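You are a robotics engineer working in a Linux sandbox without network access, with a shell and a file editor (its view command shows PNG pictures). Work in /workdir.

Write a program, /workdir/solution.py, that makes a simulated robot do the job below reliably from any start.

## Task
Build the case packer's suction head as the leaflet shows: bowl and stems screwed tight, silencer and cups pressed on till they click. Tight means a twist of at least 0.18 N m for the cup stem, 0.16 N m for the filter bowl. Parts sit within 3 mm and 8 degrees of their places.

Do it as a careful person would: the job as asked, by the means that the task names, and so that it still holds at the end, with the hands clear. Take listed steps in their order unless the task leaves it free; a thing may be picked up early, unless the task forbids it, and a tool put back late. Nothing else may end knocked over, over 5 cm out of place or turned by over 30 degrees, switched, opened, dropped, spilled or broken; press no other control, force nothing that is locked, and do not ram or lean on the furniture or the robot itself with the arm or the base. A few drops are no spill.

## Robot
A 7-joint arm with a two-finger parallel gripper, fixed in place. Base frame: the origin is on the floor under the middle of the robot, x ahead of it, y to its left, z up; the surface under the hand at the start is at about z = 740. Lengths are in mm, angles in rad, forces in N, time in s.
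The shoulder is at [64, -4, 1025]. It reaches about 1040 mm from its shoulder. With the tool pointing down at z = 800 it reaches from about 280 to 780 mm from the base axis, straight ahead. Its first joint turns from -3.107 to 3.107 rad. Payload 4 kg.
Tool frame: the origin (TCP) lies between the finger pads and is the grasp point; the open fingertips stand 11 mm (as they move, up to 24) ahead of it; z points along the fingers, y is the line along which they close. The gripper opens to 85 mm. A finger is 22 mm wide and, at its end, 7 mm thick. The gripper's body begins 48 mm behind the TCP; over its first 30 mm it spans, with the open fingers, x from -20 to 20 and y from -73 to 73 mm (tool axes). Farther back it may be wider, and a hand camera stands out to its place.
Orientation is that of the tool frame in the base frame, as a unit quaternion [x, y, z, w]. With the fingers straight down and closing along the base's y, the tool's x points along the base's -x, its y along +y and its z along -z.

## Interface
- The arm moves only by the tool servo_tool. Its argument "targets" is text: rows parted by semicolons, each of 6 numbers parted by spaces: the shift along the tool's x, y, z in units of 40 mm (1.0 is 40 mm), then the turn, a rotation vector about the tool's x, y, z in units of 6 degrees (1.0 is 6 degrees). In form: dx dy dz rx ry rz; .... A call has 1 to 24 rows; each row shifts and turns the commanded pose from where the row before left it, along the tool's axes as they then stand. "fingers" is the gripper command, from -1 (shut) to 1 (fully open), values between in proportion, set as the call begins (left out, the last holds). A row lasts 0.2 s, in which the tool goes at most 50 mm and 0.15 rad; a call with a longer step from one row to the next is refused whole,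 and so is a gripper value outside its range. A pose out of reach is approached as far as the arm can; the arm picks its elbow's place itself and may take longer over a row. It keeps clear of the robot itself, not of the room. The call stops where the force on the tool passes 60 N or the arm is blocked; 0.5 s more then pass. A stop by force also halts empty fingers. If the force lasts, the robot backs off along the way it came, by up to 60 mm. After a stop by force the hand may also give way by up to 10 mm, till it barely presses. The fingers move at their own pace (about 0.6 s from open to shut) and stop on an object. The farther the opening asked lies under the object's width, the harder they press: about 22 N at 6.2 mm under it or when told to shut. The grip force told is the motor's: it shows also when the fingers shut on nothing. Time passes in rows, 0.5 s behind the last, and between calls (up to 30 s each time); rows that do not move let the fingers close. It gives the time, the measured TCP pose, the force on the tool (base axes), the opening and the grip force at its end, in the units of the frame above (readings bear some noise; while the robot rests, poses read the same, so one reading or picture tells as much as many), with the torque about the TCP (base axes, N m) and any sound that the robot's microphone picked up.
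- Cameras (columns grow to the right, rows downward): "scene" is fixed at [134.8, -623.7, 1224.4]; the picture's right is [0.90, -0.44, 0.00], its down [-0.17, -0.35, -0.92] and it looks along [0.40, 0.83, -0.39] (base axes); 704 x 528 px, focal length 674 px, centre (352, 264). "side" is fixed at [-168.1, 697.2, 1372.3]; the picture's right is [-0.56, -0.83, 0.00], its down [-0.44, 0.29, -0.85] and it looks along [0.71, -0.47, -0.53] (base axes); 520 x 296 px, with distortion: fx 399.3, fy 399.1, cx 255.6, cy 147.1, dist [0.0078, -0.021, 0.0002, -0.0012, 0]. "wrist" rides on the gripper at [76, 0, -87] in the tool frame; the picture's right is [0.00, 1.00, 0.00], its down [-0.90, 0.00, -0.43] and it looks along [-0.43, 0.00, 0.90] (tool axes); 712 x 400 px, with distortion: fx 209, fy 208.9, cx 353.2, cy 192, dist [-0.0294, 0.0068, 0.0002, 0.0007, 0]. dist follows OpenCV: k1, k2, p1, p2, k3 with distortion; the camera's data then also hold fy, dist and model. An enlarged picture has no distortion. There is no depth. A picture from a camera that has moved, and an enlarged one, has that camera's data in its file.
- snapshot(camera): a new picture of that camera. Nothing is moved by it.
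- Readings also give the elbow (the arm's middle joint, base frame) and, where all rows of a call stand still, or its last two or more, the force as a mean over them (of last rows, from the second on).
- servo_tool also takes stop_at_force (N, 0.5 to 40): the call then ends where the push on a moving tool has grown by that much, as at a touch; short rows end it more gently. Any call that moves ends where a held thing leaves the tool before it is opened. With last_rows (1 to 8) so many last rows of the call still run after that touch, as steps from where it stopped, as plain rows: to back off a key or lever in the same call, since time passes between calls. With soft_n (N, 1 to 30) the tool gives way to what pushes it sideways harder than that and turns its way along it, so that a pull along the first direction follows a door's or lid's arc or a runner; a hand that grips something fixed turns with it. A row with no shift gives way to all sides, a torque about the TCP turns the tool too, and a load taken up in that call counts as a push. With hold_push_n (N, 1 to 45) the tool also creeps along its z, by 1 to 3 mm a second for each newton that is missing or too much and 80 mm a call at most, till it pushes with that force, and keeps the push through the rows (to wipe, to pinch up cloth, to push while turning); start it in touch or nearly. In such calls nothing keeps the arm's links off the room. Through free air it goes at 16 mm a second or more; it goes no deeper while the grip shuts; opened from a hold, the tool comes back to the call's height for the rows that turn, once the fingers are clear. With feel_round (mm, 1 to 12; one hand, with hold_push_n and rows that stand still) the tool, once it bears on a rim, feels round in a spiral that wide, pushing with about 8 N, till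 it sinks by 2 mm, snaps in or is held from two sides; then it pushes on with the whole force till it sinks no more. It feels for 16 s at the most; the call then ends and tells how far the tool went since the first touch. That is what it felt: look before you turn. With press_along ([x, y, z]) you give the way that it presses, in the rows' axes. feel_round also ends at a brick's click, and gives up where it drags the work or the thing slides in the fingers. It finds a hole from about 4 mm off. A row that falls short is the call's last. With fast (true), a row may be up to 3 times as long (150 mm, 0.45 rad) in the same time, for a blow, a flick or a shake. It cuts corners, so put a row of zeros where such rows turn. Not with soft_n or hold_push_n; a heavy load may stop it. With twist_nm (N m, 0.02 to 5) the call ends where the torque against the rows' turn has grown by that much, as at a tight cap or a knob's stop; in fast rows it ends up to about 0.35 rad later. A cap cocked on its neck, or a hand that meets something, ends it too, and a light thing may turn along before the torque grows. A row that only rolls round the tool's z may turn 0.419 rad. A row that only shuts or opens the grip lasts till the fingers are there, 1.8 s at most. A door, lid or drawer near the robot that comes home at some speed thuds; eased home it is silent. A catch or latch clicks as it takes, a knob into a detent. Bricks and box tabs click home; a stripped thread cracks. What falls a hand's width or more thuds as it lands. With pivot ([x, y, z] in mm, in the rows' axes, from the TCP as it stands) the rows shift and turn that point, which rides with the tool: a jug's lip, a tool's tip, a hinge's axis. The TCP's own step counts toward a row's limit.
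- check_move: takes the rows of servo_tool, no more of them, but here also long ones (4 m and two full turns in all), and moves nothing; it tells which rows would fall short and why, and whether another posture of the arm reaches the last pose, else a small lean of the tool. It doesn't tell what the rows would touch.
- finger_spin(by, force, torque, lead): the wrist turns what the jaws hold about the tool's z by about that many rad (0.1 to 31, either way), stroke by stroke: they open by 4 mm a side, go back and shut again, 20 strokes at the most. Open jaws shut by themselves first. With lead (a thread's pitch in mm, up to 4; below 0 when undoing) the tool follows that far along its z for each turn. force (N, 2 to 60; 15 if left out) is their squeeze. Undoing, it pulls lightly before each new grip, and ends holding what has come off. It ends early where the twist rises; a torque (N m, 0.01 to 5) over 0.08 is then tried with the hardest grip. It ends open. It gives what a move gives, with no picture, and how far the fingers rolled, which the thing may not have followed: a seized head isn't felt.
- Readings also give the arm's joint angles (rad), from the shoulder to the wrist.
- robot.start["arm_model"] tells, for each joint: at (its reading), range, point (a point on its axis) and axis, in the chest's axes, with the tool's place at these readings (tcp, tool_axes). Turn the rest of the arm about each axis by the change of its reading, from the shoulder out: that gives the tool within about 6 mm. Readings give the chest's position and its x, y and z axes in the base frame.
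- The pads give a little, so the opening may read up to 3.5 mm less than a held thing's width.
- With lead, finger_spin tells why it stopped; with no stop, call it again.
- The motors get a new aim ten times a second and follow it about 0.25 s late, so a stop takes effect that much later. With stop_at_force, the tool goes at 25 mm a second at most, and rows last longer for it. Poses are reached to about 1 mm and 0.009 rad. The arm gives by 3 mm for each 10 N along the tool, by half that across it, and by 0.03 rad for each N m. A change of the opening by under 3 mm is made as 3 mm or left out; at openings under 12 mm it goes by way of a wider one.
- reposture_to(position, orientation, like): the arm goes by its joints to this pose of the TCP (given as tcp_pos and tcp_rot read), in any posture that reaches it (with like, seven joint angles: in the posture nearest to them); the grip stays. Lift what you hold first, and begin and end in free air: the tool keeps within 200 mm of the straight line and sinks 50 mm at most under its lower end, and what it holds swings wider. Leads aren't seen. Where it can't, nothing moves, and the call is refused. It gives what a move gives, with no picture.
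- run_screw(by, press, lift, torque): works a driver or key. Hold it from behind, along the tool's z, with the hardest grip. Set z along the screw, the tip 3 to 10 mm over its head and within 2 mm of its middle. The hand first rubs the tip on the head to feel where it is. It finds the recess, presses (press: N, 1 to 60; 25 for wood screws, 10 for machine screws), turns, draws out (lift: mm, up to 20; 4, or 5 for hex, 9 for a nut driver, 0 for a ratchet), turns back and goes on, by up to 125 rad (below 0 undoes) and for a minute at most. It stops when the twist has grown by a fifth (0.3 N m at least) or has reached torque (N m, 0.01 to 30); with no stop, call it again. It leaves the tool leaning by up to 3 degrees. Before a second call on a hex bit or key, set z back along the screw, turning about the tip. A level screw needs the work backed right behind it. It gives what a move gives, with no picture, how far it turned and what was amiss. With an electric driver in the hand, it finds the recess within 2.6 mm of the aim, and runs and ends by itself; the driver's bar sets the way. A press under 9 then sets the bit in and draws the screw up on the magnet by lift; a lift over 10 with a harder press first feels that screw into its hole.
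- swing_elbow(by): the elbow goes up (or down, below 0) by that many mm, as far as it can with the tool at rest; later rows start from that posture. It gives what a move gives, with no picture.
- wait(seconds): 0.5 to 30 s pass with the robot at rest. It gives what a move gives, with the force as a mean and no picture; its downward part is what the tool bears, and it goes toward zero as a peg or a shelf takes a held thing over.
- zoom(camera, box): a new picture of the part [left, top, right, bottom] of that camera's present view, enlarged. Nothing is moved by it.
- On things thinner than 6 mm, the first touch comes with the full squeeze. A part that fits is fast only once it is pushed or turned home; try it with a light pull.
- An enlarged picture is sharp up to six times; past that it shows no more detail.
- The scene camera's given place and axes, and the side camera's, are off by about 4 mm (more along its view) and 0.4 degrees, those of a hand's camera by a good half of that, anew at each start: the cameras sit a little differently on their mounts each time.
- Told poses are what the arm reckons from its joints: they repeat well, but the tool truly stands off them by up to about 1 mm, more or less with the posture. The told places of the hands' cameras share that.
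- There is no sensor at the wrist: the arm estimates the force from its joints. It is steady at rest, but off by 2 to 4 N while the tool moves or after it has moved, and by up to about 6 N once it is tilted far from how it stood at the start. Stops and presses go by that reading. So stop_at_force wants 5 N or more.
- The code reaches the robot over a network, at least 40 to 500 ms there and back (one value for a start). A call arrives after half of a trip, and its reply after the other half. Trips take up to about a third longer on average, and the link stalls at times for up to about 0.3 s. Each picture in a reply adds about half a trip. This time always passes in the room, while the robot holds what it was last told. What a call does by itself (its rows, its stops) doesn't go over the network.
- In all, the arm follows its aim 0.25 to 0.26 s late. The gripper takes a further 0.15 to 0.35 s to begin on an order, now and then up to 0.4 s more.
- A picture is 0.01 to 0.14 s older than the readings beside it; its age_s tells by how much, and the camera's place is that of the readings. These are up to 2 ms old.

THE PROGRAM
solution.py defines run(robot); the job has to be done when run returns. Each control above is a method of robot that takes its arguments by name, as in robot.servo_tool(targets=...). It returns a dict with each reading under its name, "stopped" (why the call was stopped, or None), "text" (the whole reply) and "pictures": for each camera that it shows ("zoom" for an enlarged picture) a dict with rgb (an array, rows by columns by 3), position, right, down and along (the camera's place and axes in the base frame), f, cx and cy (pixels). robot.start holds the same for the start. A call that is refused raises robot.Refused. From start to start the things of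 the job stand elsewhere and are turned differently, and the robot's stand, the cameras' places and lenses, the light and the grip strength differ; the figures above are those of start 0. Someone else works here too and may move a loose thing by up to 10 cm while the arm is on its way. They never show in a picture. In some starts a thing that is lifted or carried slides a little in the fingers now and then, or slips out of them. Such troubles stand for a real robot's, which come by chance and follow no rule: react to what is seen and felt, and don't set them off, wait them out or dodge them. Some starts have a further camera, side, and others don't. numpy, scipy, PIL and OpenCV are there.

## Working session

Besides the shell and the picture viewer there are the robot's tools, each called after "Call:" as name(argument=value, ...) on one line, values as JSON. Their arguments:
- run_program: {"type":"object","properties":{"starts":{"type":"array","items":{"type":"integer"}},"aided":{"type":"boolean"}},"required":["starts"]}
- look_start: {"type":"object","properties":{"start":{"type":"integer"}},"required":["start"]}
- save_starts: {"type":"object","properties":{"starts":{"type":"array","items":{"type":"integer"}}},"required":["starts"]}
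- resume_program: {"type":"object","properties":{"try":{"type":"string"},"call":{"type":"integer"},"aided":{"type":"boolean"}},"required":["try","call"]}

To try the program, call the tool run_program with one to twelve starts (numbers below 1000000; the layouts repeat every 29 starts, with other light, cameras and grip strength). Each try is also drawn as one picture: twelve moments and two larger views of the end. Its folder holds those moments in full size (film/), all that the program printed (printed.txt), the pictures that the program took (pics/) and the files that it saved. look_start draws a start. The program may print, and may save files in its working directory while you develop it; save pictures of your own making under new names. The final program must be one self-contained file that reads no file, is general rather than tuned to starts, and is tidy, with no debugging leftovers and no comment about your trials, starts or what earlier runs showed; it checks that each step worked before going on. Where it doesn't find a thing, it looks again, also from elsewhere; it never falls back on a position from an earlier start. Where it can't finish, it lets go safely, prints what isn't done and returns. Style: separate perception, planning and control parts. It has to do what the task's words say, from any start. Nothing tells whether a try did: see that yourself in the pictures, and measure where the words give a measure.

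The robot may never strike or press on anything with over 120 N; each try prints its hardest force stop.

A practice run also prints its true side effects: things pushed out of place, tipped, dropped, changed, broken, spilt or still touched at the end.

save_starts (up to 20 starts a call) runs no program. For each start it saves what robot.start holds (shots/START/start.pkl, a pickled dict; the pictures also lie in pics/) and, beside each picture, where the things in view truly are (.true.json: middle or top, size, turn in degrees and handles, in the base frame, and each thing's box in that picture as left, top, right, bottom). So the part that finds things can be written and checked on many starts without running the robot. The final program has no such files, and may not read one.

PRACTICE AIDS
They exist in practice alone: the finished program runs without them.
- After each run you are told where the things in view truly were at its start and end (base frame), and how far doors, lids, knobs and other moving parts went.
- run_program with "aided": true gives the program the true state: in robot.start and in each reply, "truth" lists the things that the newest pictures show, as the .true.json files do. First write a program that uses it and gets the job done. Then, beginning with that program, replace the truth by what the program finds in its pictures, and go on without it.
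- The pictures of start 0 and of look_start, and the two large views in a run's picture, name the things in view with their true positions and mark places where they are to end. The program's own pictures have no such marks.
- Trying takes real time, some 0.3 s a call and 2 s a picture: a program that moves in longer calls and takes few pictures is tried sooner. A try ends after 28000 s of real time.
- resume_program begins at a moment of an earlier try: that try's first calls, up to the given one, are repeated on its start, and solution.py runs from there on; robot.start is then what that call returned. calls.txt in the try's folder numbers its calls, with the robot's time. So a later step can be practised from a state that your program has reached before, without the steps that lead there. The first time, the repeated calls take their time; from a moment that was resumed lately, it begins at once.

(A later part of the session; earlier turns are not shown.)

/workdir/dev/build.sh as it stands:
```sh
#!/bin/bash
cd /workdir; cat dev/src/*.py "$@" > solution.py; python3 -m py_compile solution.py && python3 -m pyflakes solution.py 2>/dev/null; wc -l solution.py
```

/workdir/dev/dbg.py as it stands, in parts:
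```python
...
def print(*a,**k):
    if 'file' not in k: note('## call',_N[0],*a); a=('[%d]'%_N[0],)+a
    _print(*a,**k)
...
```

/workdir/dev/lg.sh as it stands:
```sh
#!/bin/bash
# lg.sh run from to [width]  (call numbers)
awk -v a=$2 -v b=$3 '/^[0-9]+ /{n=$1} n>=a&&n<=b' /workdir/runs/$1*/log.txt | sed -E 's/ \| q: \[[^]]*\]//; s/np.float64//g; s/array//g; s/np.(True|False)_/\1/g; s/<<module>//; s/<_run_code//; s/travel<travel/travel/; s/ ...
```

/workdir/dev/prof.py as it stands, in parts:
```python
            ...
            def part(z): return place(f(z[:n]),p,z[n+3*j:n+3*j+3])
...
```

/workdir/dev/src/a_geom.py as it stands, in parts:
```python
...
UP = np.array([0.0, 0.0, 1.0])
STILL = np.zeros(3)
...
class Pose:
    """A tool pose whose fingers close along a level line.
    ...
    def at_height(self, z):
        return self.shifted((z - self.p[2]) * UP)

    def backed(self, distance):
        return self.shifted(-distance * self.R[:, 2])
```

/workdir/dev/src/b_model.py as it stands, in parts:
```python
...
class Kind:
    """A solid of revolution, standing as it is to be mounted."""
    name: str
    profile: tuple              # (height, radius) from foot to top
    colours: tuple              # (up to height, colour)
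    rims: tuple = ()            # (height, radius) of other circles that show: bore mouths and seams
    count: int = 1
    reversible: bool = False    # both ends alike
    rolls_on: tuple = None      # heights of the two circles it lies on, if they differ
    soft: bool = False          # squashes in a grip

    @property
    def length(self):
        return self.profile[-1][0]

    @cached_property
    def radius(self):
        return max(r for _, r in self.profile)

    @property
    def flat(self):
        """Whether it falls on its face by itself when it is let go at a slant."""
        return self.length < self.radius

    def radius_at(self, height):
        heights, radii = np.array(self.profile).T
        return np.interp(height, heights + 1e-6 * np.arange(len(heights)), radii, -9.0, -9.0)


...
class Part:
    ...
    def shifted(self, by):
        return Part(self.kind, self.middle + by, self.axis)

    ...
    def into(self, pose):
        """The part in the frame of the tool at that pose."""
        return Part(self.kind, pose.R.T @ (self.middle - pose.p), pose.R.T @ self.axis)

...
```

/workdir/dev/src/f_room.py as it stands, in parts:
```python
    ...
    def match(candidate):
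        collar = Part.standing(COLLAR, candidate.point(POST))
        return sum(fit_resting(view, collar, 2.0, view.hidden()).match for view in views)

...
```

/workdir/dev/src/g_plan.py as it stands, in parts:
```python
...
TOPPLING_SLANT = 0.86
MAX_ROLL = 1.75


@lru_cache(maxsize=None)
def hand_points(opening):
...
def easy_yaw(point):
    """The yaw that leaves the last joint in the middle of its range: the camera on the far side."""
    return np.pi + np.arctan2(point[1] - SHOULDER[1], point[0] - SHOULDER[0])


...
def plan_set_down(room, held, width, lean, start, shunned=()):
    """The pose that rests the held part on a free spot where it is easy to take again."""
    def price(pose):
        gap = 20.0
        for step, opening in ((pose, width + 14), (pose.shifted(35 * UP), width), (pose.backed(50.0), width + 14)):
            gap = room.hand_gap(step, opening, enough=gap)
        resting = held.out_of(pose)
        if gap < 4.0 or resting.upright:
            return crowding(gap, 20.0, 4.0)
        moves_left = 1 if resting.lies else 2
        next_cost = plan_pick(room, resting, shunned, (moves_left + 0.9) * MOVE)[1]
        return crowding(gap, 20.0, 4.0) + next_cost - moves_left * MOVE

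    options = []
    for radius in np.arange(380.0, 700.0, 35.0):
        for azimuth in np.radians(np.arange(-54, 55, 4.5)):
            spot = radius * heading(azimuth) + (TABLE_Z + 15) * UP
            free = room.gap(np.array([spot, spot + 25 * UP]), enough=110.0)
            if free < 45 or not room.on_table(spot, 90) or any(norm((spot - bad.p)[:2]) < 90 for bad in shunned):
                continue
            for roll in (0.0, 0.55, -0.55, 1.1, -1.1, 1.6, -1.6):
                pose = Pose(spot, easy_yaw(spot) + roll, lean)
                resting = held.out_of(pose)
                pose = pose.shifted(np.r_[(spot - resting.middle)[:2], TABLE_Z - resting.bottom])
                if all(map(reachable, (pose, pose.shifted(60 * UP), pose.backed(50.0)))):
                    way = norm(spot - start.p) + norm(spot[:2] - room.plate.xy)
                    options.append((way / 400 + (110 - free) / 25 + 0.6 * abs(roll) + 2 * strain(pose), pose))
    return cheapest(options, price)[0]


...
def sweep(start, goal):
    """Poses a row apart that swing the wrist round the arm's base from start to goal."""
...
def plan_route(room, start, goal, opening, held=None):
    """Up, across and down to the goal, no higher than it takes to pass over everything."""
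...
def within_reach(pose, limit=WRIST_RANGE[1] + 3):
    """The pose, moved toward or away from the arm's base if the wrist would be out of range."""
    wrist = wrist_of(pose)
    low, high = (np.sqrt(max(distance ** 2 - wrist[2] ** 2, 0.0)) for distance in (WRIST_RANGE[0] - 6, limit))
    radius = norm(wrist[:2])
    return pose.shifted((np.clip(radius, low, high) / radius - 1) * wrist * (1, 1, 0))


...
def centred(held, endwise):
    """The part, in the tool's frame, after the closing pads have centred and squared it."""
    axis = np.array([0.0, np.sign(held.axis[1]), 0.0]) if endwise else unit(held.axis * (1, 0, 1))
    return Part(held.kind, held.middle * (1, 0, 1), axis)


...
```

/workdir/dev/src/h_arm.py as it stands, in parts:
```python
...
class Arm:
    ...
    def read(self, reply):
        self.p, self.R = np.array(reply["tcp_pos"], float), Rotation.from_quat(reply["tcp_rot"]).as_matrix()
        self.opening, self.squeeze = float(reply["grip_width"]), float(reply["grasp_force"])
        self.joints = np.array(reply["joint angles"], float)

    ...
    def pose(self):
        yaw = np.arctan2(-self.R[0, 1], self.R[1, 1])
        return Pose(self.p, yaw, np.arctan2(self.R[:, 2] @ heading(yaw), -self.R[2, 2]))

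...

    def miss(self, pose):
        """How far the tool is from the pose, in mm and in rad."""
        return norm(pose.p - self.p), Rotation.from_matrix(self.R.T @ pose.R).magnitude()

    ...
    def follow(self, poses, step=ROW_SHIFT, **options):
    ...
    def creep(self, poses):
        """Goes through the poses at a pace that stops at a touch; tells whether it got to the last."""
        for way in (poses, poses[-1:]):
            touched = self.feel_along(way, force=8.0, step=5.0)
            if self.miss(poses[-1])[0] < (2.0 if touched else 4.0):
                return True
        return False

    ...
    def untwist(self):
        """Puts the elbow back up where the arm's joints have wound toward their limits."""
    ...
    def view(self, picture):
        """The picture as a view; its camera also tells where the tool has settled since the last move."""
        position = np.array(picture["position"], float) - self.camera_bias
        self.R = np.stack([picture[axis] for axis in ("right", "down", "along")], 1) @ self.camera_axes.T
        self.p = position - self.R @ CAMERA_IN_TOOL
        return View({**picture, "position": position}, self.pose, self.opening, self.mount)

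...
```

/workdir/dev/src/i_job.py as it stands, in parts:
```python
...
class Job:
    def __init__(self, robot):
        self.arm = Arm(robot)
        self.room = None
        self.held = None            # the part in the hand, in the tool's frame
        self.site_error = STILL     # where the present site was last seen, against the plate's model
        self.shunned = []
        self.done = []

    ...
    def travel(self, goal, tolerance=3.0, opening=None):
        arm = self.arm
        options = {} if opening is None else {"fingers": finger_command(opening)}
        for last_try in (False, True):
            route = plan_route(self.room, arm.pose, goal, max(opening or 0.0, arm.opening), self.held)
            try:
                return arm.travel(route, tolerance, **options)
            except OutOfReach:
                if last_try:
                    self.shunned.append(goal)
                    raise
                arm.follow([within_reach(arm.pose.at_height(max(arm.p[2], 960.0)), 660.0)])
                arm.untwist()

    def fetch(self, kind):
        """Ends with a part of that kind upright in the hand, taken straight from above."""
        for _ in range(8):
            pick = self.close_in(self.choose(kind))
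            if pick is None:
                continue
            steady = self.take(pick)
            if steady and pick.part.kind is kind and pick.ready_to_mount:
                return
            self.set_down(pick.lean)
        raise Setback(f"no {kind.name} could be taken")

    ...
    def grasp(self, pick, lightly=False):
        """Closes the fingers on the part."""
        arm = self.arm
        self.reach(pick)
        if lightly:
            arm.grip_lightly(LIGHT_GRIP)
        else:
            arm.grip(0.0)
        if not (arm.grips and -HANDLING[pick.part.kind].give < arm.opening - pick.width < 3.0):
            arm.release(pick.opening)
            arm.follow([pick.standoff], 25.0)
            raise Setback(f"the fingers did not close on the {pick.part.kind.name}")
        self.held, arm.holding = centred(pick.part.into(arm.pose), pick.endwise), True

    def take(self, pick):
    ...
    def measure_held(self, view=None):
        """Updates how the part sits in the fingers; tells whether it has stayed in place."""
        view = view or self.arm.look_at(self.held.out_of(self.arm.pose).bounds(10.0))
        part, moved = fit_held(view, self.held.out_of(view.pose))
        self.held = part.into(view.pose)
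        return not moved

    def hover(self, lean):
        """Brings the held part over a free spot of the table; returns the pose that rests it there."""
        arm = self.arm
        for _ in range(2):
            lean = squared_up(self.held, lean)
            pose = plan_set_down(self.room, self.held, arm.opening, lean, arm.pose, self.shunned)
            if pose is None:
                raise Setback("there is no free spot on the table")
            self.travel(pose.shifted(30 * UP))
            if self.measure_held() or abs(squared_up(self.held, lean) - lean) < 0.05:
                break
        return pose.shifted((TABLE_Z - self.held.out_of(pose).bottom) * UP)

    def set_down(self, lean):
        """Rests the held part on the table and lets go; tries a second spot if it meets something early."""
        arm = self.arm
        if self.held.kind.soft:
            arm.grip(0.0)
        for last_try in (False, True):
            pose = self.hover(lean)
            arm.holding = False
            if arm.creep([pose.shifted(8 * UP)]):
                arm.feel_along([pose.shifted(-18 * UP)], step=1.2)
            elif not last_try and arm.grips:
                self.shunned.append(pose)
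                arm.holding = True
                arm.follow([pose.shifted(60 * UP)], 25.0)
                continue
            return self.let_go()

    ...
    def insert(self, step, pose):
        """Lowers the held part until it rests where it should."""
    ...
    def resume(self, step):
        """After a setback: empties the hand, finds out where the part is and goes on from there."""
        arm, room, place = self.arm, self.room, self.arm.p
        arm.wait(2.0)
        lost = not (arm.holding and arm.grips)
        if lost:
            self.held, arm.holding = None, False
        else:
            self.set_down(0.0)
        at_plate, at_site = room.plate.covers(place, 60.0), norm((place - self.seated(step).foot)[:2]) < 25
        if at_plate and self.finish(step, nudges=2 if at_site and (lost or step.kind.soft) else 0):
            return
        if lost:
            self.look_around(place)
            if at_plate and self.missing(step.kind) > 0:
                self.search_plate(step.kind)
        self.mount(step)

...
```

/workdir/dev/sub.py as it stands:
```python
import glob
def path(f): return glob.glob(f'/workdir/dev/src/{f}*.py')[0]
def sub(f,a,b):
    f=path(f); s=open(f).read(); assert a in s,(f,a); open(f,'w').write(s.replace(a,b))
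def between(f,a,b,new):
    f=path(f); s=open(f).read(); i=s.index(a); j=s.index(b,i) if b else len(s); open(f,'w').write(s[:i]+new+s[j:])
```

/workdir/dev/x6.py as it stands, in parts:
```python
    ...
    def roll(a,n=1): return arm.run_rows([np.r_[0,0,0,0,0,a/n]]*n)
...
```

```bash
cd /workdir; cat runs/0{29,30}_start*/log.txt | grep -E "^[0-9]+ servo set_down<[a-z_<]* \{'stop_at_force': 6" | sed -E 's/.*stopped in row ([0-9]+).*/\1/' | cut -c1-20 | sort -n | uniq -c; grep -c "measure_held False" runs/0{29,30}_start*/log.txt | tr '\n' ' '; echo; dev/lg.sh 030_start62 128 145 230 | grep -v "^ fit"; dev/lg.sh 030_start66 505 526 200 | grep -v "^ fit"
```

```text
      3 7
      4 8
     15 9
     72 10
    102 11
     61 12
     18 13
      7 14
      1 19
runs/029_start36/log.txt:3 runs/029_start37/log.txt:0 runs/029_start38/log.txt:2 runs/029_start39/log.txt:1 runs/029_start40/log.txt:3 runs/029_start41/log.txt:1 runs/029_start42/log.txt:0 runs/029_start43/log.txt:1 runs/029_start44/log.txt:0 runs/029_start45/log.txt:0 runs/029_start47/log.txt:0 runs/029_start48/log.txt:2 runs/030_start46/log.txt:3 runs/030_start58/log.txt:4 runs/030_start59/log.txt:0 runs/030_start60/log.txt:7 runs/030_start61/log.txt:1 runs/030_start62/log.txt:2 runs/030_start63/log.txt:2 runs/030_start64/log.txt:3 runs/030_start65/log.txt:2 runs/030_start66/log.txt:2 runs/030_start67/log.txt:0 runs/030_start68/log.txt:1 
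128 servo take<fetch {'n': 1} 324.1 | [439.4 97.2 786.4] | F: [-0.8 -1.5 -0.4] | w: 23.6 | g: 43.8
129 zoom measure_held<take pic 49 
 measure_held True held [-0.89 0.47 22. ] [ 0. 0. -1.]
130 servo travel<align {'n': 12} 328.2 | [542.7 89.3 871.6] | F: [0.0 -0.2 2.6] | w: 23.6 | g: 43.6 | out of reach approached as far as the arm can: row 11 (row 11: joint 7 at its end (1 is at the shoulder); short by 11.0 mm and 0
131 servo travel<align {saf: 10.0 'n': 1} 329.2 | [543.4 88.4 871.8] | F: [-0.7 0.3 0.8] | w: 23.6 | g: 43.5 | out of reach approached as far as the arm can: row 1 (row 1: joint 6 7 at its end (1 is at the shoulder); short by 10.0
132 servo travel<align {saf: 10.0 'n': 1} 330.2 | [543.3 88.4 871.8] | F: [-0.6 0.2 1.2] | w: 23.6 | g: 44.1 | out of reach approached as far as the arm can: row 1 (row 1: joint 6 7 at its end (1 is at the shoulder); short by 10.0
133 servo travel<align {'n': 2} 331.4 | [541.7 87.8 915.9] | F: [-0.1 0.3 1.0] | w: 23.6 | g: 44.0 | out of reach approached as far as the arm can: row 2 (row 2: joint 6 7 at its end (1 is at the shoulder); short by 44.0 mm and 0.
134 reposture_to untwist<travel REFUSED it found no way there; nothing moved
135 reposture_to untwist<travel REFUSED it found no way there; nothing moved
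136 reposture_to untwist<travel REFUSED it found no way there; nothing moved
137 reposture_to untwist<travel REFUSED it found no way there; nothing moved
138 servo travel<align {'n': 3} 333.6 | [541.2 87.2 911.9] | F: [0.1 0.6 2.4] | w: 23.6 | g: 43.5 | out of reach approached as far as the arm can: row 1 (row 1: joint 6 7 at its end (1 is at the shoulder); short by 19.0 mm and 0.0
## call 138 Setback: the arm did not get to a pose.
139 wait wait<resume {'seconds': 2.0} 336.5 | [541.3 87.3 911.9] | F: [0.0 0.5 2.1] | w: 23.6 | g: 43.4
140 servo travel<hover {'n': 11} 340.0 | [464.4 236.6 795.9] | F: [0.0 -1.2 1.1] | w: 22.8 | g: 44.0
141 zoom measure_held<hover pic 50 
 measure_held True held [ 0.18 0.53 22. ] [ 0. 0. -1.]
142 servo creep<set_down {saf: 8.0 'n': 5} 342.5 | [463.7 237.5 773.8] | F: [-1.3 0.0 0.7] | w: 22.8 | g: 43.5
143 servo set_down<resume {saf: 6.0 'n': 22} 345.2 | [463.6 237.5 767.0] | F: [-1.3 0.1 1.6] | w: 22.8 | g: 43.7 | stopped in row 10 FORCE
144 servo grip<release {'fingers': -0.15 'n': 1} 346.7 | [463.7 237.6 767.0] | F: [-1.3 0.1 1.3] | w: 35.9 | g: 0.0
145 servo let_go<set_down {'n': 1} 347.7 | [463.5 237.7 784.4] | F: [-0.8 -2.0 -0.5] | w: 35.9 | g: 0.0
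505 zoom measure_held<hover pic 148 
 measure_held True held [-6.28 0.61 28.42] [ 0.41 -0. -0.91]
506 servo creep<set_down {saf: 8.0 'n': 5} 1455.6 | [637.2 -262.6 795.1] | F: [3.4 3.0 3.5] | w: 26.9 | g: 30.9
507 servo set_down<fetch {saf: 6.0 'n': 21} 1458.8 | [638.2 -263.1 788.7] | F: [2.1 1.1 0.9] | w: 26.9 | g: 31.3 | stopped in row 12 FORCE
508 servo grip<release {'fingers': 0.22 'n': 1} 1460.3 | [638.2 -263.1 788.7] | F: [2.5 0.9 0.5] | w: 52.8 | g: 0.1
509 servo let_go<set_down {'n': 2} 1461.4 | [625.9 -257.7 815.6] | F: [3.7 1.4 -0.2] | w: 52.8 | g: 0.1
 choose cup [ 644. -266. 760.] up roll 0 tilt 0 lean 0 end 0 slack 16 aside 0
510 servo travel<close_in {'fingers': 0.32 'n': 6} 1463.4 | [643.4 -265.8 815.4] | F: [0.8 1.2 0.3] | w: 56.9 | g: 0.0
511 zoom close_in<fetch pic 149 
512 servo creep<reach {saf: 8.0 'n': 7} 1466.0 | [643.4 -266.0 786.3] | F: [1.5 -1.0 1.3] | w: 56.9 | g: 0.1
513 servo grip<grip_lightly {'fingers': -0.15 'n': 1} 1468.0 | [643.3 -265.9 786.4] | F: [1.9 0.0 1.5] | w: 36.5 | g: 1.8 | stopped in row 1: the held thing left the tool; the commanded pose is now th
514 wait wait<grip_lightly {'seconds': 2.0} 1470.6 | [643.4 -265.9 786.4] | F: [1.7 0.3 1.3] | w: 36.5 | g: 1.6
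515 servo take<fetch {'n': 2} 1472.5 | [642.4 -265.1 814.1] | F: [1.1 1.4 0.9] | w: 36.5 | g: 1.6
516 zoom measure_held<take pic 150 
 measure_held True held [-0.06 0.59 26.9 ] [-0. 0. -1.]
517 servo travel<align {'n': 10} 1475.7 | [687.0 -87.2 957.7] | F: [2.6 -0.6 2.0] | w: 36.5 | g: 1.8
518 zoom align pic 151 
 measure_held True held [-0.09 0.83 26.9 ] [-0. 0. -1.]
 site_offset [ 1.19 -0.37 0. ]
519 servo creep<lower {saf: 8.0 'n': 11} 1479.9 | [690.3 -88.9 911.8] | F: [2.0 -0.2 2.4] | w: 39.1 | g: 10.1
520 servo lower<slip_on {saf: 6.0 'n': 21} 1484.7 | [688.3 -88.2 879.6] | F: [0.4 0.6 5.4] | w: 39.1 | g: 10.4
 lower foot 45.2
521 servo grip<release {'fingers': 0.01 'n': 1} 1486.0 | [688.4 -88.0 878.4] | F: [0.9 3.0 1.5] | w: 42.7 | g: 0.1 | heard: snap
522 wait wait<slip_on {'seconds': 1.0} 1487.7 | [688.4 -88.0 878.6] | F: [1.1 2.9 1.6] | w: 42.7 | g: 0.1
523 servo travel<revisit {'fingers': 0.41 'n': 4} 1489.9 | [686.4 -89.0 940.0] | F: [2.1 0.5 2.3] | w: 60.7 | g: 0.1
524 zoom examine<revisit pic 152 
 examine rise 1.4
 work_through DONE cup (-88.0 -43.0) t=1490 real=1175
525 servo withdraw {'n': 1} 1491.3 | [686.4 -88.9 940.2] | F: [2.0 0.4 2.4] | w: 60.7 | g: 0.1
526 servo withdraw {'n': 4} 1492.9 | [538.8 -67.4 1000.3] | F: [0.6 0.2 -1.4] | w: 60.7 | g: 0.1
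## call 526 The head is built.
```

```bash
cd /workdir; grep -E "^(11[0-9]|12[0-9]|13[0-9]|14[0-9]|15[0-9]) " runs/030_start62/log.txt | grep -E "q: " | sed -E 's/^([0-9]+) [a-z]+ ([a-z_]+)[^|]*\| (\[[^]]*\]).*(q: \[[^]]*\]).*/\1 \2 \3 \4/' ; grep -E "^13[0-3] " runs/030_start62/log.txt | cut -c1-500; grep -c "out of reach" runs/0{29,30}_start*/log.txt | tr '\n' ' '; grep -c "reposture" runs/0{29,30}_start*/log.txt | tr '\n' ' '
```

```text
110 travel [432.5, -220.0, 817.4] q: [0.033, 0.744, 0.878, 1.885, 2.402, -0.883, -2.454]
112 creep [433.2, -220.5, 780.4] q: [-0.002, 0.806, 0.819, 1.915, 2.313, -0.796, -2.388]
113 grip [433.2, -220.4, 780.3] q: [-0.002, 0.806, 0.819, 1.916, 2.313, -0.796, -2.386]
114 take [433.1, -219.6, 817.6] q: [0.035, 0.738, 0.874, 1.892, 2.4, -0.873, -2.454]
116 travel [595.3, -35.3, 881.3] q: [0.374, 0.791, 0.813, 1.44, 2.541, -1.169, -2.679]
118 creep [596.0, -36.0, 856.5] q: [0.368, 0.826, 0.799, 1.466, 2.512, -1.119, -2.656]
119 lower [596.1, -35.9, 835.3] q: [0.368, 0.859, 0.792, 1.482, 2.489, -1.082, -2.651]
120 press [595.5, -36.0, 834.3] q: [0.37, 0.857, 0.792, 1.492, 2.484, -1.072, -2.644]
121 grip [595.4, -36.0, 834.3] q: [0.37, 0.855, 0.794, 1.494, 2.482, -1.07, -2.644]
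122 confirm [594.8, -35.9, 870.8] q: [0.387, 0.808, 0.831, 1.461, 2.517, -1.145, -2.669]
124 travel [438.2, 96.3, 787.5] q: [0.75, 0.7, 0.728, 2.046, 2.4, -0.686, -2.421]
126 creep [440.0, 97.8, 765.8] q: [0.717, 0.742, 0.677, 2.056, 2.335, -0.627, -2.37]
127 grip [440.0, 97.9, 766.0] q: [0.717, 0.74, 0.677, 2.058, 2.334, -0.627, -2.37]
128 take [439.4, 97.2, 786.4] q: [0.752, 0.7, 0.728, 2.051, 2.382, -0.675, -2.407]
130 travel [542.7, 89.3, 871.6] q: [0.846, 1.466, 1.988, 1.635, 1.71, -1.981, -3.06]
131 travel [543.4, 88.4, 871.8] q: [0.824, 1.513, 2.053, 1.634, 1.663, -2.051, -3.063]
132 travel [543.3, 88.4, 871.8] q: [0.824, 1.513, 2.053, 1.634, 1.665, -2.051, -3.063]
133 travel [541.7, 87.8, 915.9] q: [0.826, 1.408, 2.054, 1.581, 1.756, -2.051, -3.06]
138 travel [541.2, 87.2, 911.9] q: [0.827, 1.414, 2.051, 1.59, 1.752, -2.046, -3.056]
139 wait [541.3, 87.3, 911.9] q: [0.827, 1.415, 2.051, 1.588, 1.752, -2.046, -3.058]
140 travel [464.4, 236.6, 795.9] q: [1.278, 1.384, 1.662, 1.785, 1.775, -1.618, -2.091]
142 creep [463.7, 237.5, 773.8] q: [1.278, 1.421, 1.634, 1.808, 1.724, -1.597, -2.079]
143 set_down [463.6, 237.5, 767.0] q: [1.278, 1.426, 1.62, 1.808, 1.717, -1.585, -2.079]
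144 grip [463.7, 237.6, 767.0] q: [1.278, 1.426, 1.62, 1.808, 1.716, -1.585, -2.079]
145 let_go [463.5, 237.7, 784.4] q: [1.279, 1.393, 1.639, 1.803, 1.752, -1.595, -2.084]
146 travel [545.5, 107.2, 859.4] q: [0.862, 1.536, 2.04, 1.627, 1.642, -2.03, -3.061]
147 travel [543.4, 105.5, 926.7] q: [0.857, 1.389, 2.059, 1.55, 1.763, -2.053, -3.056]
148 untwist [543.8, 105.1, 979.8] q: [0.194, 0.494, -0.031, 1.422, 0.019, 1.225, -0.007]
149 travel [551.5, 88.0, 859.4] q: [0.332, 0.648, 0.253, 1.597, -0.195, 0.927, -0.885]
151 travel [464.0, 238.6, 786.5] q: [0.45, 0.719, -0.12, 1.761, 0.124, 0.667, -0.106]
153 creep [463.0, 236.8, 765.7] q: [0.452, 0.756, -0.112, 1.777, 0.129, 0.614, -0.112]
154 grip [463.1, 236.9, 766.0] q: [0.452, 0.756, -0.113, 1.777, 0.129, 0.614, -0.112]
155 take [463.4, 236.9, 786.3] q: [0.45, 0.717, -0.119, 1.766, 0.126, 0.665, -0.11]
157 travel [552.5, 88.1, 871.9] q: [0.319, 0.625, 0.234, 1.587, -0.173, 0.946, -0.894]
159 wait [552.5, 88.3, 872.1] q: [0.319, 0.625, 0.234, 1.585, -0.173, 0.948, -0.892]
130 servo travel<travel<align {'n': 12} 328.2 | [542.7, 89.3, 871.6] | F: [0.0, -0.2, 2.6] | T: [-0.07, -0.08, -0.15] | w: 23.6 | g: 43.6 | q: [0.846, 1.466, 1.988, 1.635, 1.71, -1.981, -3.06] | out of reach, approached as far as the arm can: row 11 (row 11: joint 7 at its end (1 is at the shoulder); short by 11.0 mm and 0.105 rad)
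131 servo travel<travel<align {'stop_at_force': 10.0, 'n': 1} 329.2 | [543.4, 88.4, 871.8] | F: [-0.7, 0.3, 0.8] | T: [-0.07, -0.13, -0.03] | w: 23.6 | g: 43.5 | q: [0.824, 1.513, 2.053, 1.634, 1.663, -2.051, -3.063] | out of reach, approached as far as the arm can: row 1 (row 1: joint 6, 7 at its end (1 is at the shoulder); short by 10.0 mm and 0.105 rad)
132 servo travel<travel<align {'stop_at_force': 10.0, 'n': 1} 330.2 | [543.3, 88.4, 871.8] | F: [-0.6, 0.2, 1.2] | T: [-0.06, -0.11, -0.02] | w: 23.6 | g: 44.1 | q: [0.824, 1.513, 2.053, 1.634, 1.665, -2.051, -3.063] | out of reach, approached as far as the arm can: row 1 (row 1: joint 6, 7 at its end (1 is at the shoulder); short by 10.0 mm and 0.105 rad)
133 servo travel<align {'n': 2} 331.4 | [541.7, 87.8, 915.9] | F: [-0.1, 0.3, 1.0] | T: [-0.09, -0.15, -0.05] | w: 23.6 | g: 44.0 | q: [0.826, 1.408, 2.054, 1.581, 1.756, -2.051, -3.06] | out of reach, approached as far as the arm can: row 2 (row 2: joint 6, 7 at its end (1 is at the shoulder); short by 44.0 mm and 0.0 rad)
runs/029_start36/log.txt:0 runs/029_start37/log.txt:1 runs/029_start38/log.txt:2 runs/029_start39/log.txt:1 runs/029_start40/log.txt:3 runs/029_start41/log.txt:1 runs/029_start42/log.txt:1 runs/029_start43/log.txt:0 runs/029_start44/log.txt:0 runs/029_start45/log.txt:2 runs/029_start47/log.txt:0 runs/029_start48/log.txt:0 runs/030_start46/log.txt:0 runs/030_start58/log.txt:1 runs/030_start59/log.txt:1 runs/030_start60/log.txt:1 runs/030_start61/log.txt:3 runs/030_start62/log.txt:7 runs/030_start63/log.txt:1 runs/030_start64/log.txt:0 runs/030_start65/log.txt:2 runs/030_start66/log.txt:2 runs/030_start67/log.txt:3 runs/030_start68/log.txt:0 runs/029_start36/log.txt:0 runs/029_start37/log.txt:0 runs/029_start38/log.txt:0 runs/029_start39/log.txt:0 runs/029_start40/log.txt:0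 runs/029_start41/log.txt:0 runs/029_start42/log.txt:0 runs/029_start43/log.txt:0 runs/029_start44/log.txt:0 runs/029_start45/log.txt:0 runs/029_start47/log.txt:0 runs/029_start48/log.txt:0 runs/030_start46/log.txt:0 runs/030_start58/log.txt:0 runs/030_start59/log.txt:0 runs/030_start60/log.txt:0 runs/030_start61/log.txt:0 runs/030_start62/log.txt:4 runs/030_start63/log.txt:0 runs/030_start64/log.txt:0 runs/030_start65/log.txt:0 runs/030_start66/log.txt:0 runs/030_start67/log.txt:0 runs/030_start68/log.txt:0 
```

```bash
cd /workdir; python3 - <<'E'
import re,glob,numpy as np
for r in sorted(glob.glob('runs/02[6-9]_start*')+glob.glob('runs/030_start*')):
    try: L=open(r+'/log.txt').read().split('\n')
    except: continue
    out=[];q3=0
    for l in L:
        m=re.search(r'q: \[([^]]*)\]',l)
        if m and re.match(r'\d+ ',l):
            q=np.array(m[1].split(','),float)
            if abs(q[4])>1.7 or abs(q[2])>1.6: out.append(int(l.split()[0]))
    if out: print(r,len(out),out[:3],out[-3:])
E
grep -E "^(9[0-9]|10[0-9]) " runs/030_start62/log.txt | grep -E "q: " | sed -E 's/^([0-9]+) [a-z]+ ([a-z_<]+)[^|]*\| (\[[^]]*\]).*(q: \[[^]]*\]).*/\1 \2 \3 \4/'; grep choose runs/030_start62/log.txt | head -6; grep -h "out of reach" runs/0{29,30}_start*/log.txt | sed -E 's/^([0-9]+) [a-z]+ ([a-z_<]+).*out of reach, approached as far as the arm can:(.*)/\1 \2 \3/' | cut -c1-170
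```

```text
runs/027_start11 7 [10, 12, 14] [18, 20, 22]
runs/027_start14 6 [12, 14, 16] [18, 20, 22]
runs/027_start18 1 [6] [6]
runs/027_start19 7 [6, 8, 10] [14, 16, 18]
runs/027_start29 6 [12, 14, 16] [18, 20, 22]
runs/027_start30 1 [6] [6]
runs/027_start32 1 [6] [6]
runs/027_start33 6 [2, 4, 6] [8, 26, 28]
runs/027_start34 7 [6, 8, 10] [14, 16, 18]
runs/027_start35 6 [12, 14, 16] [18, 20, 22]
runs/027_start8 7 [10, 12, 14] [18, 20, 22]
runs/029_start36 29 [6, 105, 107] [331, 332, 333]
runs/029_start37 19 [12, 14, 16] [227, 228, 229]
runs/029_start38 34 [6, 116, 118] [320, 321, 322]
runs/029_start39 21 [12, 14, 16] [359, 360, 361]
runs/029_start40 20 [12, 14, 16] [241, 243, 244]
runs/029_start41 18 [12, 14, 16] [461, 462, 463]
runs/029_start42 11 [12, 14, 16] [134, 135, 136]
runs/029_start43 15 [104, 106, 107] [299, 300, 301]
runs/029_start44 20 [2, 4, 6] [227, 246, 247]
runs/029_start45 61 [4, 6, 110] [236, 237, 238]
runs/029_start47 5 [6, 284, 286] [286, 287, 288]
runs/029_start48 12 [4, 6, 127] [296, 297, 298]
runs/030_start46 9 [110, 112, 113] [227, 228, 229]
runs/030_start58 11 [12, 14, 16] [501, 502, 503]
runs/030_start59 11 [10, 12, 14] [209, 210, 211]
runs/030_start60 18 [10, 12, 14] [384, 385, 386]
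runs/030_start61 140 [6, 8, 10] [324, 325, 326]
runs/030_start62 44 [2, 4, 6] [262, 263, 264]
runs/030_start63 16 [12, 14, 16] [302, 303, 304]
runs/030_start65 16 [6, 8, 10] [364, 365, 366]
runs/030_start66 19 [10, 12, 14] [229, 230, 231]
runs/030_start67 39 [12, 14, 16] [309, 310, 311]
runs/030_start68 15 [2, 4, 6] [197, 198, 199]
90 lower<insert [594.4, 28.1, 830.8] q: [-0.325, 0.869, -0.688, 1.461, 0.6, 1.03, -0.457]
91 lower<insert [594.4, 28.1, 830.8] q: [-0.323, 0.869, -0.688, 1.461, 0.6, 1.03, -0.456]
92 spin<screw<fasten [595.1, 27.9, 827.0] q: [0.494, 0.88, 0.819, 1.494, -0.695, 1.084, -2.96]
93 spin<screw<fasten [594.9, 28.0, 827.0] q: [0.354, 0.801, 0.532, 1.491, -0.452, 0.981, -1.906]
94 unwind<screw<fasten [594.7, 28.1, 827.0] q: [-0.485, 1.075, -1.134, 1.45, 0.997, 1.26, -0.707]
95 grip<release<confirm<fasten [594.8, 28.0, 827.2] q: [-0.485, 1.075, -1.133, 1.45, 0.995, 1.26, -0.707]
96 confirm<fasten [594.5, 27.6, 884.4] q: [-0.497, 1.005, -1.189, 1.386, 0.923, 1.363, -0.653]
98 travel<travel<close_in<fetch [570.5, -334.1, 785.2] q: [-1.618, 1.508, -1.262, 1.904, 2.225, 0.401, -0.75]
100 creep<reach<grasp [601.2, -339.2, 764.6] q: [-1.363, 1.23, -0.742, 1.665, 2.011, -0.248, -0.682]
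101 grip<grasp<take<fetch [600.9, -339.3, 764.8] q: [-1.363, 1.229, -0.742, 1.665, 2.011, -0.248, -0.682]
102 take<fetch [570.5, -345.9, 786.8] q: [-1.408, 1.145, -0.7, 1.723, 2.019, -0.314, -0.716]
104 travel<travel<hover<set_down [445.7, -228.1, 804.6] q: [-0.204, 1.166, 0.796, 1.114, 2.599, -1.73, -2.73]
106 creep<set_down<fetch [445.9, -226.7, 781.5] q: [-0.202, 1.201, 0.789, 1.119, 2.58, -1.696, -2.728]
107 set_down<fetch [446.3, -227.1, 773.8] q: [-0.204, 1.215, 0.789, 1.117, 2.571, -1.686, -2.728]
108 grip<release<let_go<set_down<fetch [446.4, -227.1, 773.8] q: [-0.204, 1.215, 0.789, 1.117, 2.571, -1.686, -2.728]
109 let_go<set_down<fetch [463.9, -237.7, 801.8] q: [-0.232, 1.21, 0.801, 0.998, 2.574, -1.789, -2.759]
   choose element [668. 366. 758.] up roll 0 tilt 0 lean 0 end 0 slack 16 aside 0 (0.5s)
   choose bowl [527. 333. 765.] up roll 0 tilt 0 lean 0 end 0 slack 16 aside 0 (0.1s)
   choose silencer [ 616. -335.  749.] yaw180 roll 49 tilt -54 lean 36 end 0 slack 16 aside 0 (0.0s)
   choose silencer [ 433. -220.  759.] up roll 0 tilt 0 lean 0 end 0 slack 16 aside 0 (0.1s)
   choose ring [440.  97. 744.] up roll 0 tilt 0 lean 0 end 0 slack 16 aside 0 (1.3s)
   choose ring [464. 237. 744.] up roll 0 tilt 0 lean 0 end 0 slack 16 aside 0 (1.3s)
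22 overview<survey  row 1 (row 1: joint 1 at its end (1 is at the shoulder); short by 9.0 mm and 0.017 rad)
216 travel<travel<close_in<fetch  row 6 (row 6: joint 7 at its end (1 is at the shoulder); short by 14.0 mm and 0.052 rad)
217 travel<close_in<fetch  row 1 (row 1: joint 7 at its end (1 is at the shoulder); short by 22.0 mm and 0.0 rad)
22 overview<survey  row 1 (row 1: joint 1 at its end (1 is at the shoulder); short by 9.0 mm and 0.017 rad)
22 overview<survey  row 1 (row 1: joint 1 at its end (1 is at the shoulder); short by 8.0 mm and 0.017 rad)
243 travel<travel<close_in<fetch  row 6 (row 6: joint 6, 7 at its end (1 is at the shoulder); short by 19.0 mm and 0.052 rad)
244 travel<close_in<fetch  row 1 (row 1: joint 6, 7 at its end (1 is at the shoulder); short by 21.0 mm and 0.0 rad)
22 overview<survey  row 1 (row 1: joint 1 at its end (1 is at the shoulder); short by 8.0 mm and 0.017 rad)
22 overview<survey  row 1 (row 1: joint 1 at its end (1 is at the shoulder); short by 11.0 mm and 0.017 rad)
183 travel<travel<close_in<fetch  row 2 (row 2: joint 7 at its end (1 is at the shoulder); short by 7.0 mm and 0.0 rad)
184 travel<close_in<fetch  row 2 (row 2: joint 7 at its end (1 is at the shoulder); short by 29.0 mm and 0.0 rad)
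22 overview<survey  row 1 (row 1: joint 1 at its end (1 is at the shoulder); short by 12.0 mm and 0.017 rad)
22 overview<survey  row 1 (row 1: joint 1 at its end (1 is at the shoulder); short by 8.0 mm and 0.017 rad)
22 overview<survey  row 1 (row 1: joint 1 at its end (1 is at the shoulder); short by 10.0 mm and 0.017 rad)
20 overview<survey  row 6 (row 6: joint 1 at its end (1 is at the shoulder); short by 8.0 mm and 0.017 rad)
22 overview<survey  row 1 (row 1: joint 1 at its end (1 is at the shoulder); short by 40.0 mm and 0.07 rad)
325 travel<travel<close_in<fetch  row 7 (row 7: joint 6, 7 at its end (1 is at the shoulder); short by 3.0 mm and 0.14 rad)
130 travel<travel<align  row 11 (row 11: joint 7 at its end (1 is at the shoulder); short by 11.0 mm and 0.105 rad)
131 travel<travel<align  row 1 (row 1: joint 6, 7 at its end (1 is at the shoulder); short by 10.0 mm and 0.105 rad)
132 travel<travel<align  row 1 (row 1: joint 6, 7 at its end (1 is at the shoulder); short by 10.0 mm and 0.105 rad)
133 travel<align  row 2 (row 2: joint 6, 7 at its end (1 is at the shoulder); short by 44.0 mm and 0.0 rad)
138 travel<travel<align  row 1 (row 1: joint 6, 7 at its end (1 is at the shoulder); short by 19.0 mm and 0.052 rad)
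146 travel<travel<revisit<finish  row 12 (row 12: joint 6, 7 at its end (1 is at the shoulder); short by 4.0 mm and 0.035 rad)
147 travel<revisit<finish<resume  row 3 (row 3: joint 6, 7 at its end (1 is at the shoulder); short by 34.0 mm and 0.0 rad)
22 overview<survey  row 1 (row 1: joint 1 at its end (1 is at the shoulder); short by 7.0 mm and 0.017 rad)
20 overview<survey  row 6 (row 6: joint 1 at its end (1 is at the shoulder); short by 5.0 mm and 0.0 rad)
22 overview<survey  row 1 (row 1: joint 1 at its end (1 is at the shoulder); short by 40.0 mm and 0.052 rad)
20 overview<survey  row 6 (row 6: joint 1 at its end (1 is at the shoulder); short by 6.0 mm and 0.017 rad)
22 overview<survey  row 1 (row 1: joint 1 at its end (1 is at the shoulder); short by 40.0 mm and 0.052 rad)
22 overview<survey  row 1 (row 1: joint 1 at its end (1 is at the shoulder); short by 12.0 mm and 0.017 rad)
216 travel<travel<close_in<fetch  row 7 (row 7: joint 7 at its end (1 is at the shoulder); short by 16.0 mm and 0.052 rad)
217 travel<close_in<fetch  row 1 (row 1: joint 7 at its end (1 is at the shoulder); short by 21.0 mm and 0.0 rad)
```

```bash
cd /workdir; rm -rf dev/src_bak6; cp -r dev/src dev/src_bak6; python3 - <<'E'
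import sys; sys.path.insert(0,'dev')
from sub import sub
# a part that has moved in the fingers may hang lower than it is thought to
sub('g','''MAX_ROLL = 1.75
''','''MAX_ROLL = 1.75
HOVER = 30.0    # how high over the table a part is held before it is set down
MAX_SAG = 35.0  # how far a part can slide down between the pads and still be held
''')
sub('g','''if all(map(reachable, (pose, pose.shifted(60 * UP), pose.backed(50.0)))):''',
 '''if all(map(reachable, (pose, pose.shifted((HOVER + MAX_SAG) * UP), pose.backed(50.0)))):''')
sub('i','''        self.site_error = STILL     # where''','''        self.sag = 0.0              # how much lower than that it may hang
        self.site_error = STILL     # where''')
sub('i','''        for last_try in (False, True):
            route = plan_route(self.room, arm.pose, goal, max(opening or 0.0, arm.opening), self.held)
''','''        lowest = self.held and self.held.shifted(np.array([0.0, 0.0, self.sag]))
        for last_try in (False, True):
            route = plan_route(self.room, arm.pose, goal, max(opening or 0.0, arm.opening), lowest)
''')
sub('i','''                arm.follow([within_reach(arm.pose.at_height(max(arm.p[2], 960.0)), 660.0)])
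                arm.untwist()

''','''                self.straighten()

    def straighten(self):
        """Takes the hand up and toward the base, where the arm has room to get back into its plain posture."""
        arm = self.arm
        high = within_reach(arm.pose.at_height(max(arm.p[2], 960.0)), 660.0)
        arm.follow([high] + sweep(high, within_reach(Pose(high.p, easy_yaw(high.p)), 520.0)))
        arm.untwist()

''')
sub('i','''        for _ in range(8):
            pick = self.close_in''','''        for _ in range(8):
            if self.arm.wrist_flipped:
                self.straighten()
            pick = self.close_in''')
sub('h','''    def miss(self, pose):''','''    @property
    def wrist_flipped(self):
        """Whether the wrist has gone over to its other posture, which is short of room to roll."""
        return abs(self.joints[4]) > 2.0

    def miss(self, pose):''')
sub('i','''        self.held, arm.holding = centred(pick.part.into(arm.pose), pick.endwise), True
''','''        self.held, self.sag, arm.holding = centred(pick.part.into(arm.pose), pick.endwise), 0.0, True
''')
sub('i','''        self.held = part.into(view.pose)
        return not moved''','''        self.held = part.into(view.pose)
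        if moved:
            self.sag = MAX_SAG
        return not moved''')
sub('i','''            self.travel(pose.shifted(30 * UP))
''','''            self.travel(pose.shifted((HOVER + self.sag) * UP))
''')
sub('i','''            if arm.creep([pose.shifted(8 * UP)]):''','''            if arm.creep([pose.shifted((8 + self.sag) * UP)]):''')
sub('i','''                arm.follow([pose.shifted(60 * UP)], 25.0)
                continue''','''                arm.follow([pose.shifted((HOVER + MAX_SAG) * UP)], 25.0)
                continue''')
sub('i','''        else:
            self.set_down(0.0)
        at_plate''','''        else:
            self.sag = MAX_SAG
            self.set_down(0.0)
        at_plate''')
E
dev/build.sh dev/dbg.py; awk 'length>120{print FILENAME": "FNR": "length}' dev/src/*.py; grep -h "measure_held False" -B6 runs/030_start6[3-6]/log.txt | grep -E "fit |measure_held|zoom" | cut -c1-130 | tail -40
```

```text
2331 solution.py
   measure_held False held [-12.99   1.26  30.92] [ 0.66  0.   -0.75] (1.4s)
   measure_held True held [-0.47  0.02 21.3 ] [-0.01  0.   -1.  ] (1.6s)
129 zoom align pic 49 
   fit silencer 2 at [594.19 -36.52 861.42] d_tool [-1.3   0.23  0.  ] turn 0.0 match 0.68 seen 0.59
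   fit silencer 3 at [595.49 -36.62 863.82] d_tool [ 0.01  0.25 -2.38] turn 0.1 match 0.98 seen 0.56
   fit silencer 4 at [595.66 -36.64 864.05] d_tool [ 0.18  0.25 -2.62] turn 0.1 match 0.98 seen 0.56
   measure_held False held [-0.46  0.27 18.92] [-0.01  0.   -1.  ] (0.4s)
   measure_held True held [-0.53  0.3  21.6 ] [-0. -0. -1.] (1.7s)
174 zoom align pic 62 
   fit spacer ring 2 at [635.    86.42 849.15] d_tool [-2.05 -0.34 -0.  ] turn 0.0 match 0.56 seen 0.77
   fit spacer ring 3 at [636.46  87.88 852.42] d_tool [ 0.01 -0.05 -3.26] turn 0.7 match 0.93 seen 0.77
   fit spacer ring 4 at [635.75  86.98 850.63] d_tool [-1.14 -0.08 -1.48] turn 2.6 match 0.80 seen 0.75
   measure_held False held [-0.52  0.25 18.34] [-0.01 -0.   -1.  ] (0.3s)
314 zoom measure_held<take<fetch pic 100 
   fit cup stem 2 at [504.62 212.65 788.61] d_tool [-0.31 -0.19 -0.  ] turn 0.0 match 0.71 seen 0.78
   fit cup stem 3 at [504.83 212.76 786.94] d_tool [ 0.95 -0.2   1.13] turn 5.1 match 0.85 seen 0.85
   fit cup stem 4 at [506.6  213.52 787.66] d_tool [ 1.96 -0.1  -0.65] turn 5.7 match 0.86 seen 0.85
   measure_held False held [ 9.74 -0.2  13.52] [ 0.73  0.   -0.68] (1.8s)
355 zoom measure_held<take<fetch pic 108 
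   fit cup stem 2 at [838.63 122.69 774.04] d_tool [ 1.91 -0.57  0.  ] turn 0.0 match 0.57 seen 0.85
   fit cup stem 3 at [837.77 123.4  775.73] d_tool [ 2.61 -0.53 -1.9 ] turn 0.3 match 0.48 seen 0.85
   fit cup stem 4 at [839.37 122.05 772.11] d_tool [ 0.91 -0.59  1.93] turn 2.1 match 0.79 seen 0.87
   measure_held False held [ 4.01 -0.59 28.96] [0.58 0.   0.81] (2.3s)
   measure_held True held [ 8.21 -0.05 11.52] [ 0.79 -0.   -0.61] (1.8s)
369 zoom measure_held<hover<set_down<fetch pic 112 
   fit cup stem 2 at [617.09  96.08 795.44] d_tool [-0.06  0.14 -0.  ] turn 0.0 match 0.66 seen 0.79
   fit cup stem 3 at [617.13  96.08 800.46] d_tool [ 3.92  0.14 -3.04] turn 7.0 match 0.79 seen 0.86
   fit cup stem 4 at [618.57  96.28 801.74] d_tool [ 5.83  0.19 -2.68] turn 12.4 match 0.78 seen 0.91
   measure_held False held [12.13  0.09  8.48] [ 0.71 -0.   -0.7 ] (1.6s)
263 zoom measure_held<hover<set_down<fetch pic 85 
   fit cup stem 2 at [577.71 239.25 796.33] d_tool [-0.14 -0.05 -0.  ] turn 0.0 match 0.71 seen 0.79
   fit cup stem 3 at [577.82 239.2  799.61] d_tool [ 2.51  0.04 -1.93] turn 4.7 match 0.83 seen 0.84
   fit cup stem 4 at [580.95 240.56 797.89] d_tool [3.22 0.14 1.82] turn 11.0 match 0.74 seen 0.92
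   measure_held False held [10.79  0.19 10.19] [ 0.74 -0.   -0.67] (1.7s)
   measure_held True held [ 8.57  0.27 11.95] [ 0.79 -0.   -0.61] (1.9s)
345 zoom measure_held<hover<set_down<fetch pic 106 
   fit cup stem 2 at [578.02 238.91 794.3 ] d_tool [-0.13 -0.23  0.  ] turn 0.0 match 0.73 seen 0.79
   fit cup stem 3 at [578.14 238.82 797.44] d_tool [ 2.4  -0.1  -1.86] turn 4.5 match 0.84 seen 0.84
   fit cup stem 4 at [579.31 239.3  801.37] d_tool [ 6.28 -0.04 -3.26] turn 12.6 match 0.70 seen 0.90
   measure_held False held [10.97  0.17 10.1 ] [ 0.74 -0.   -0.67] (1.8s)
```

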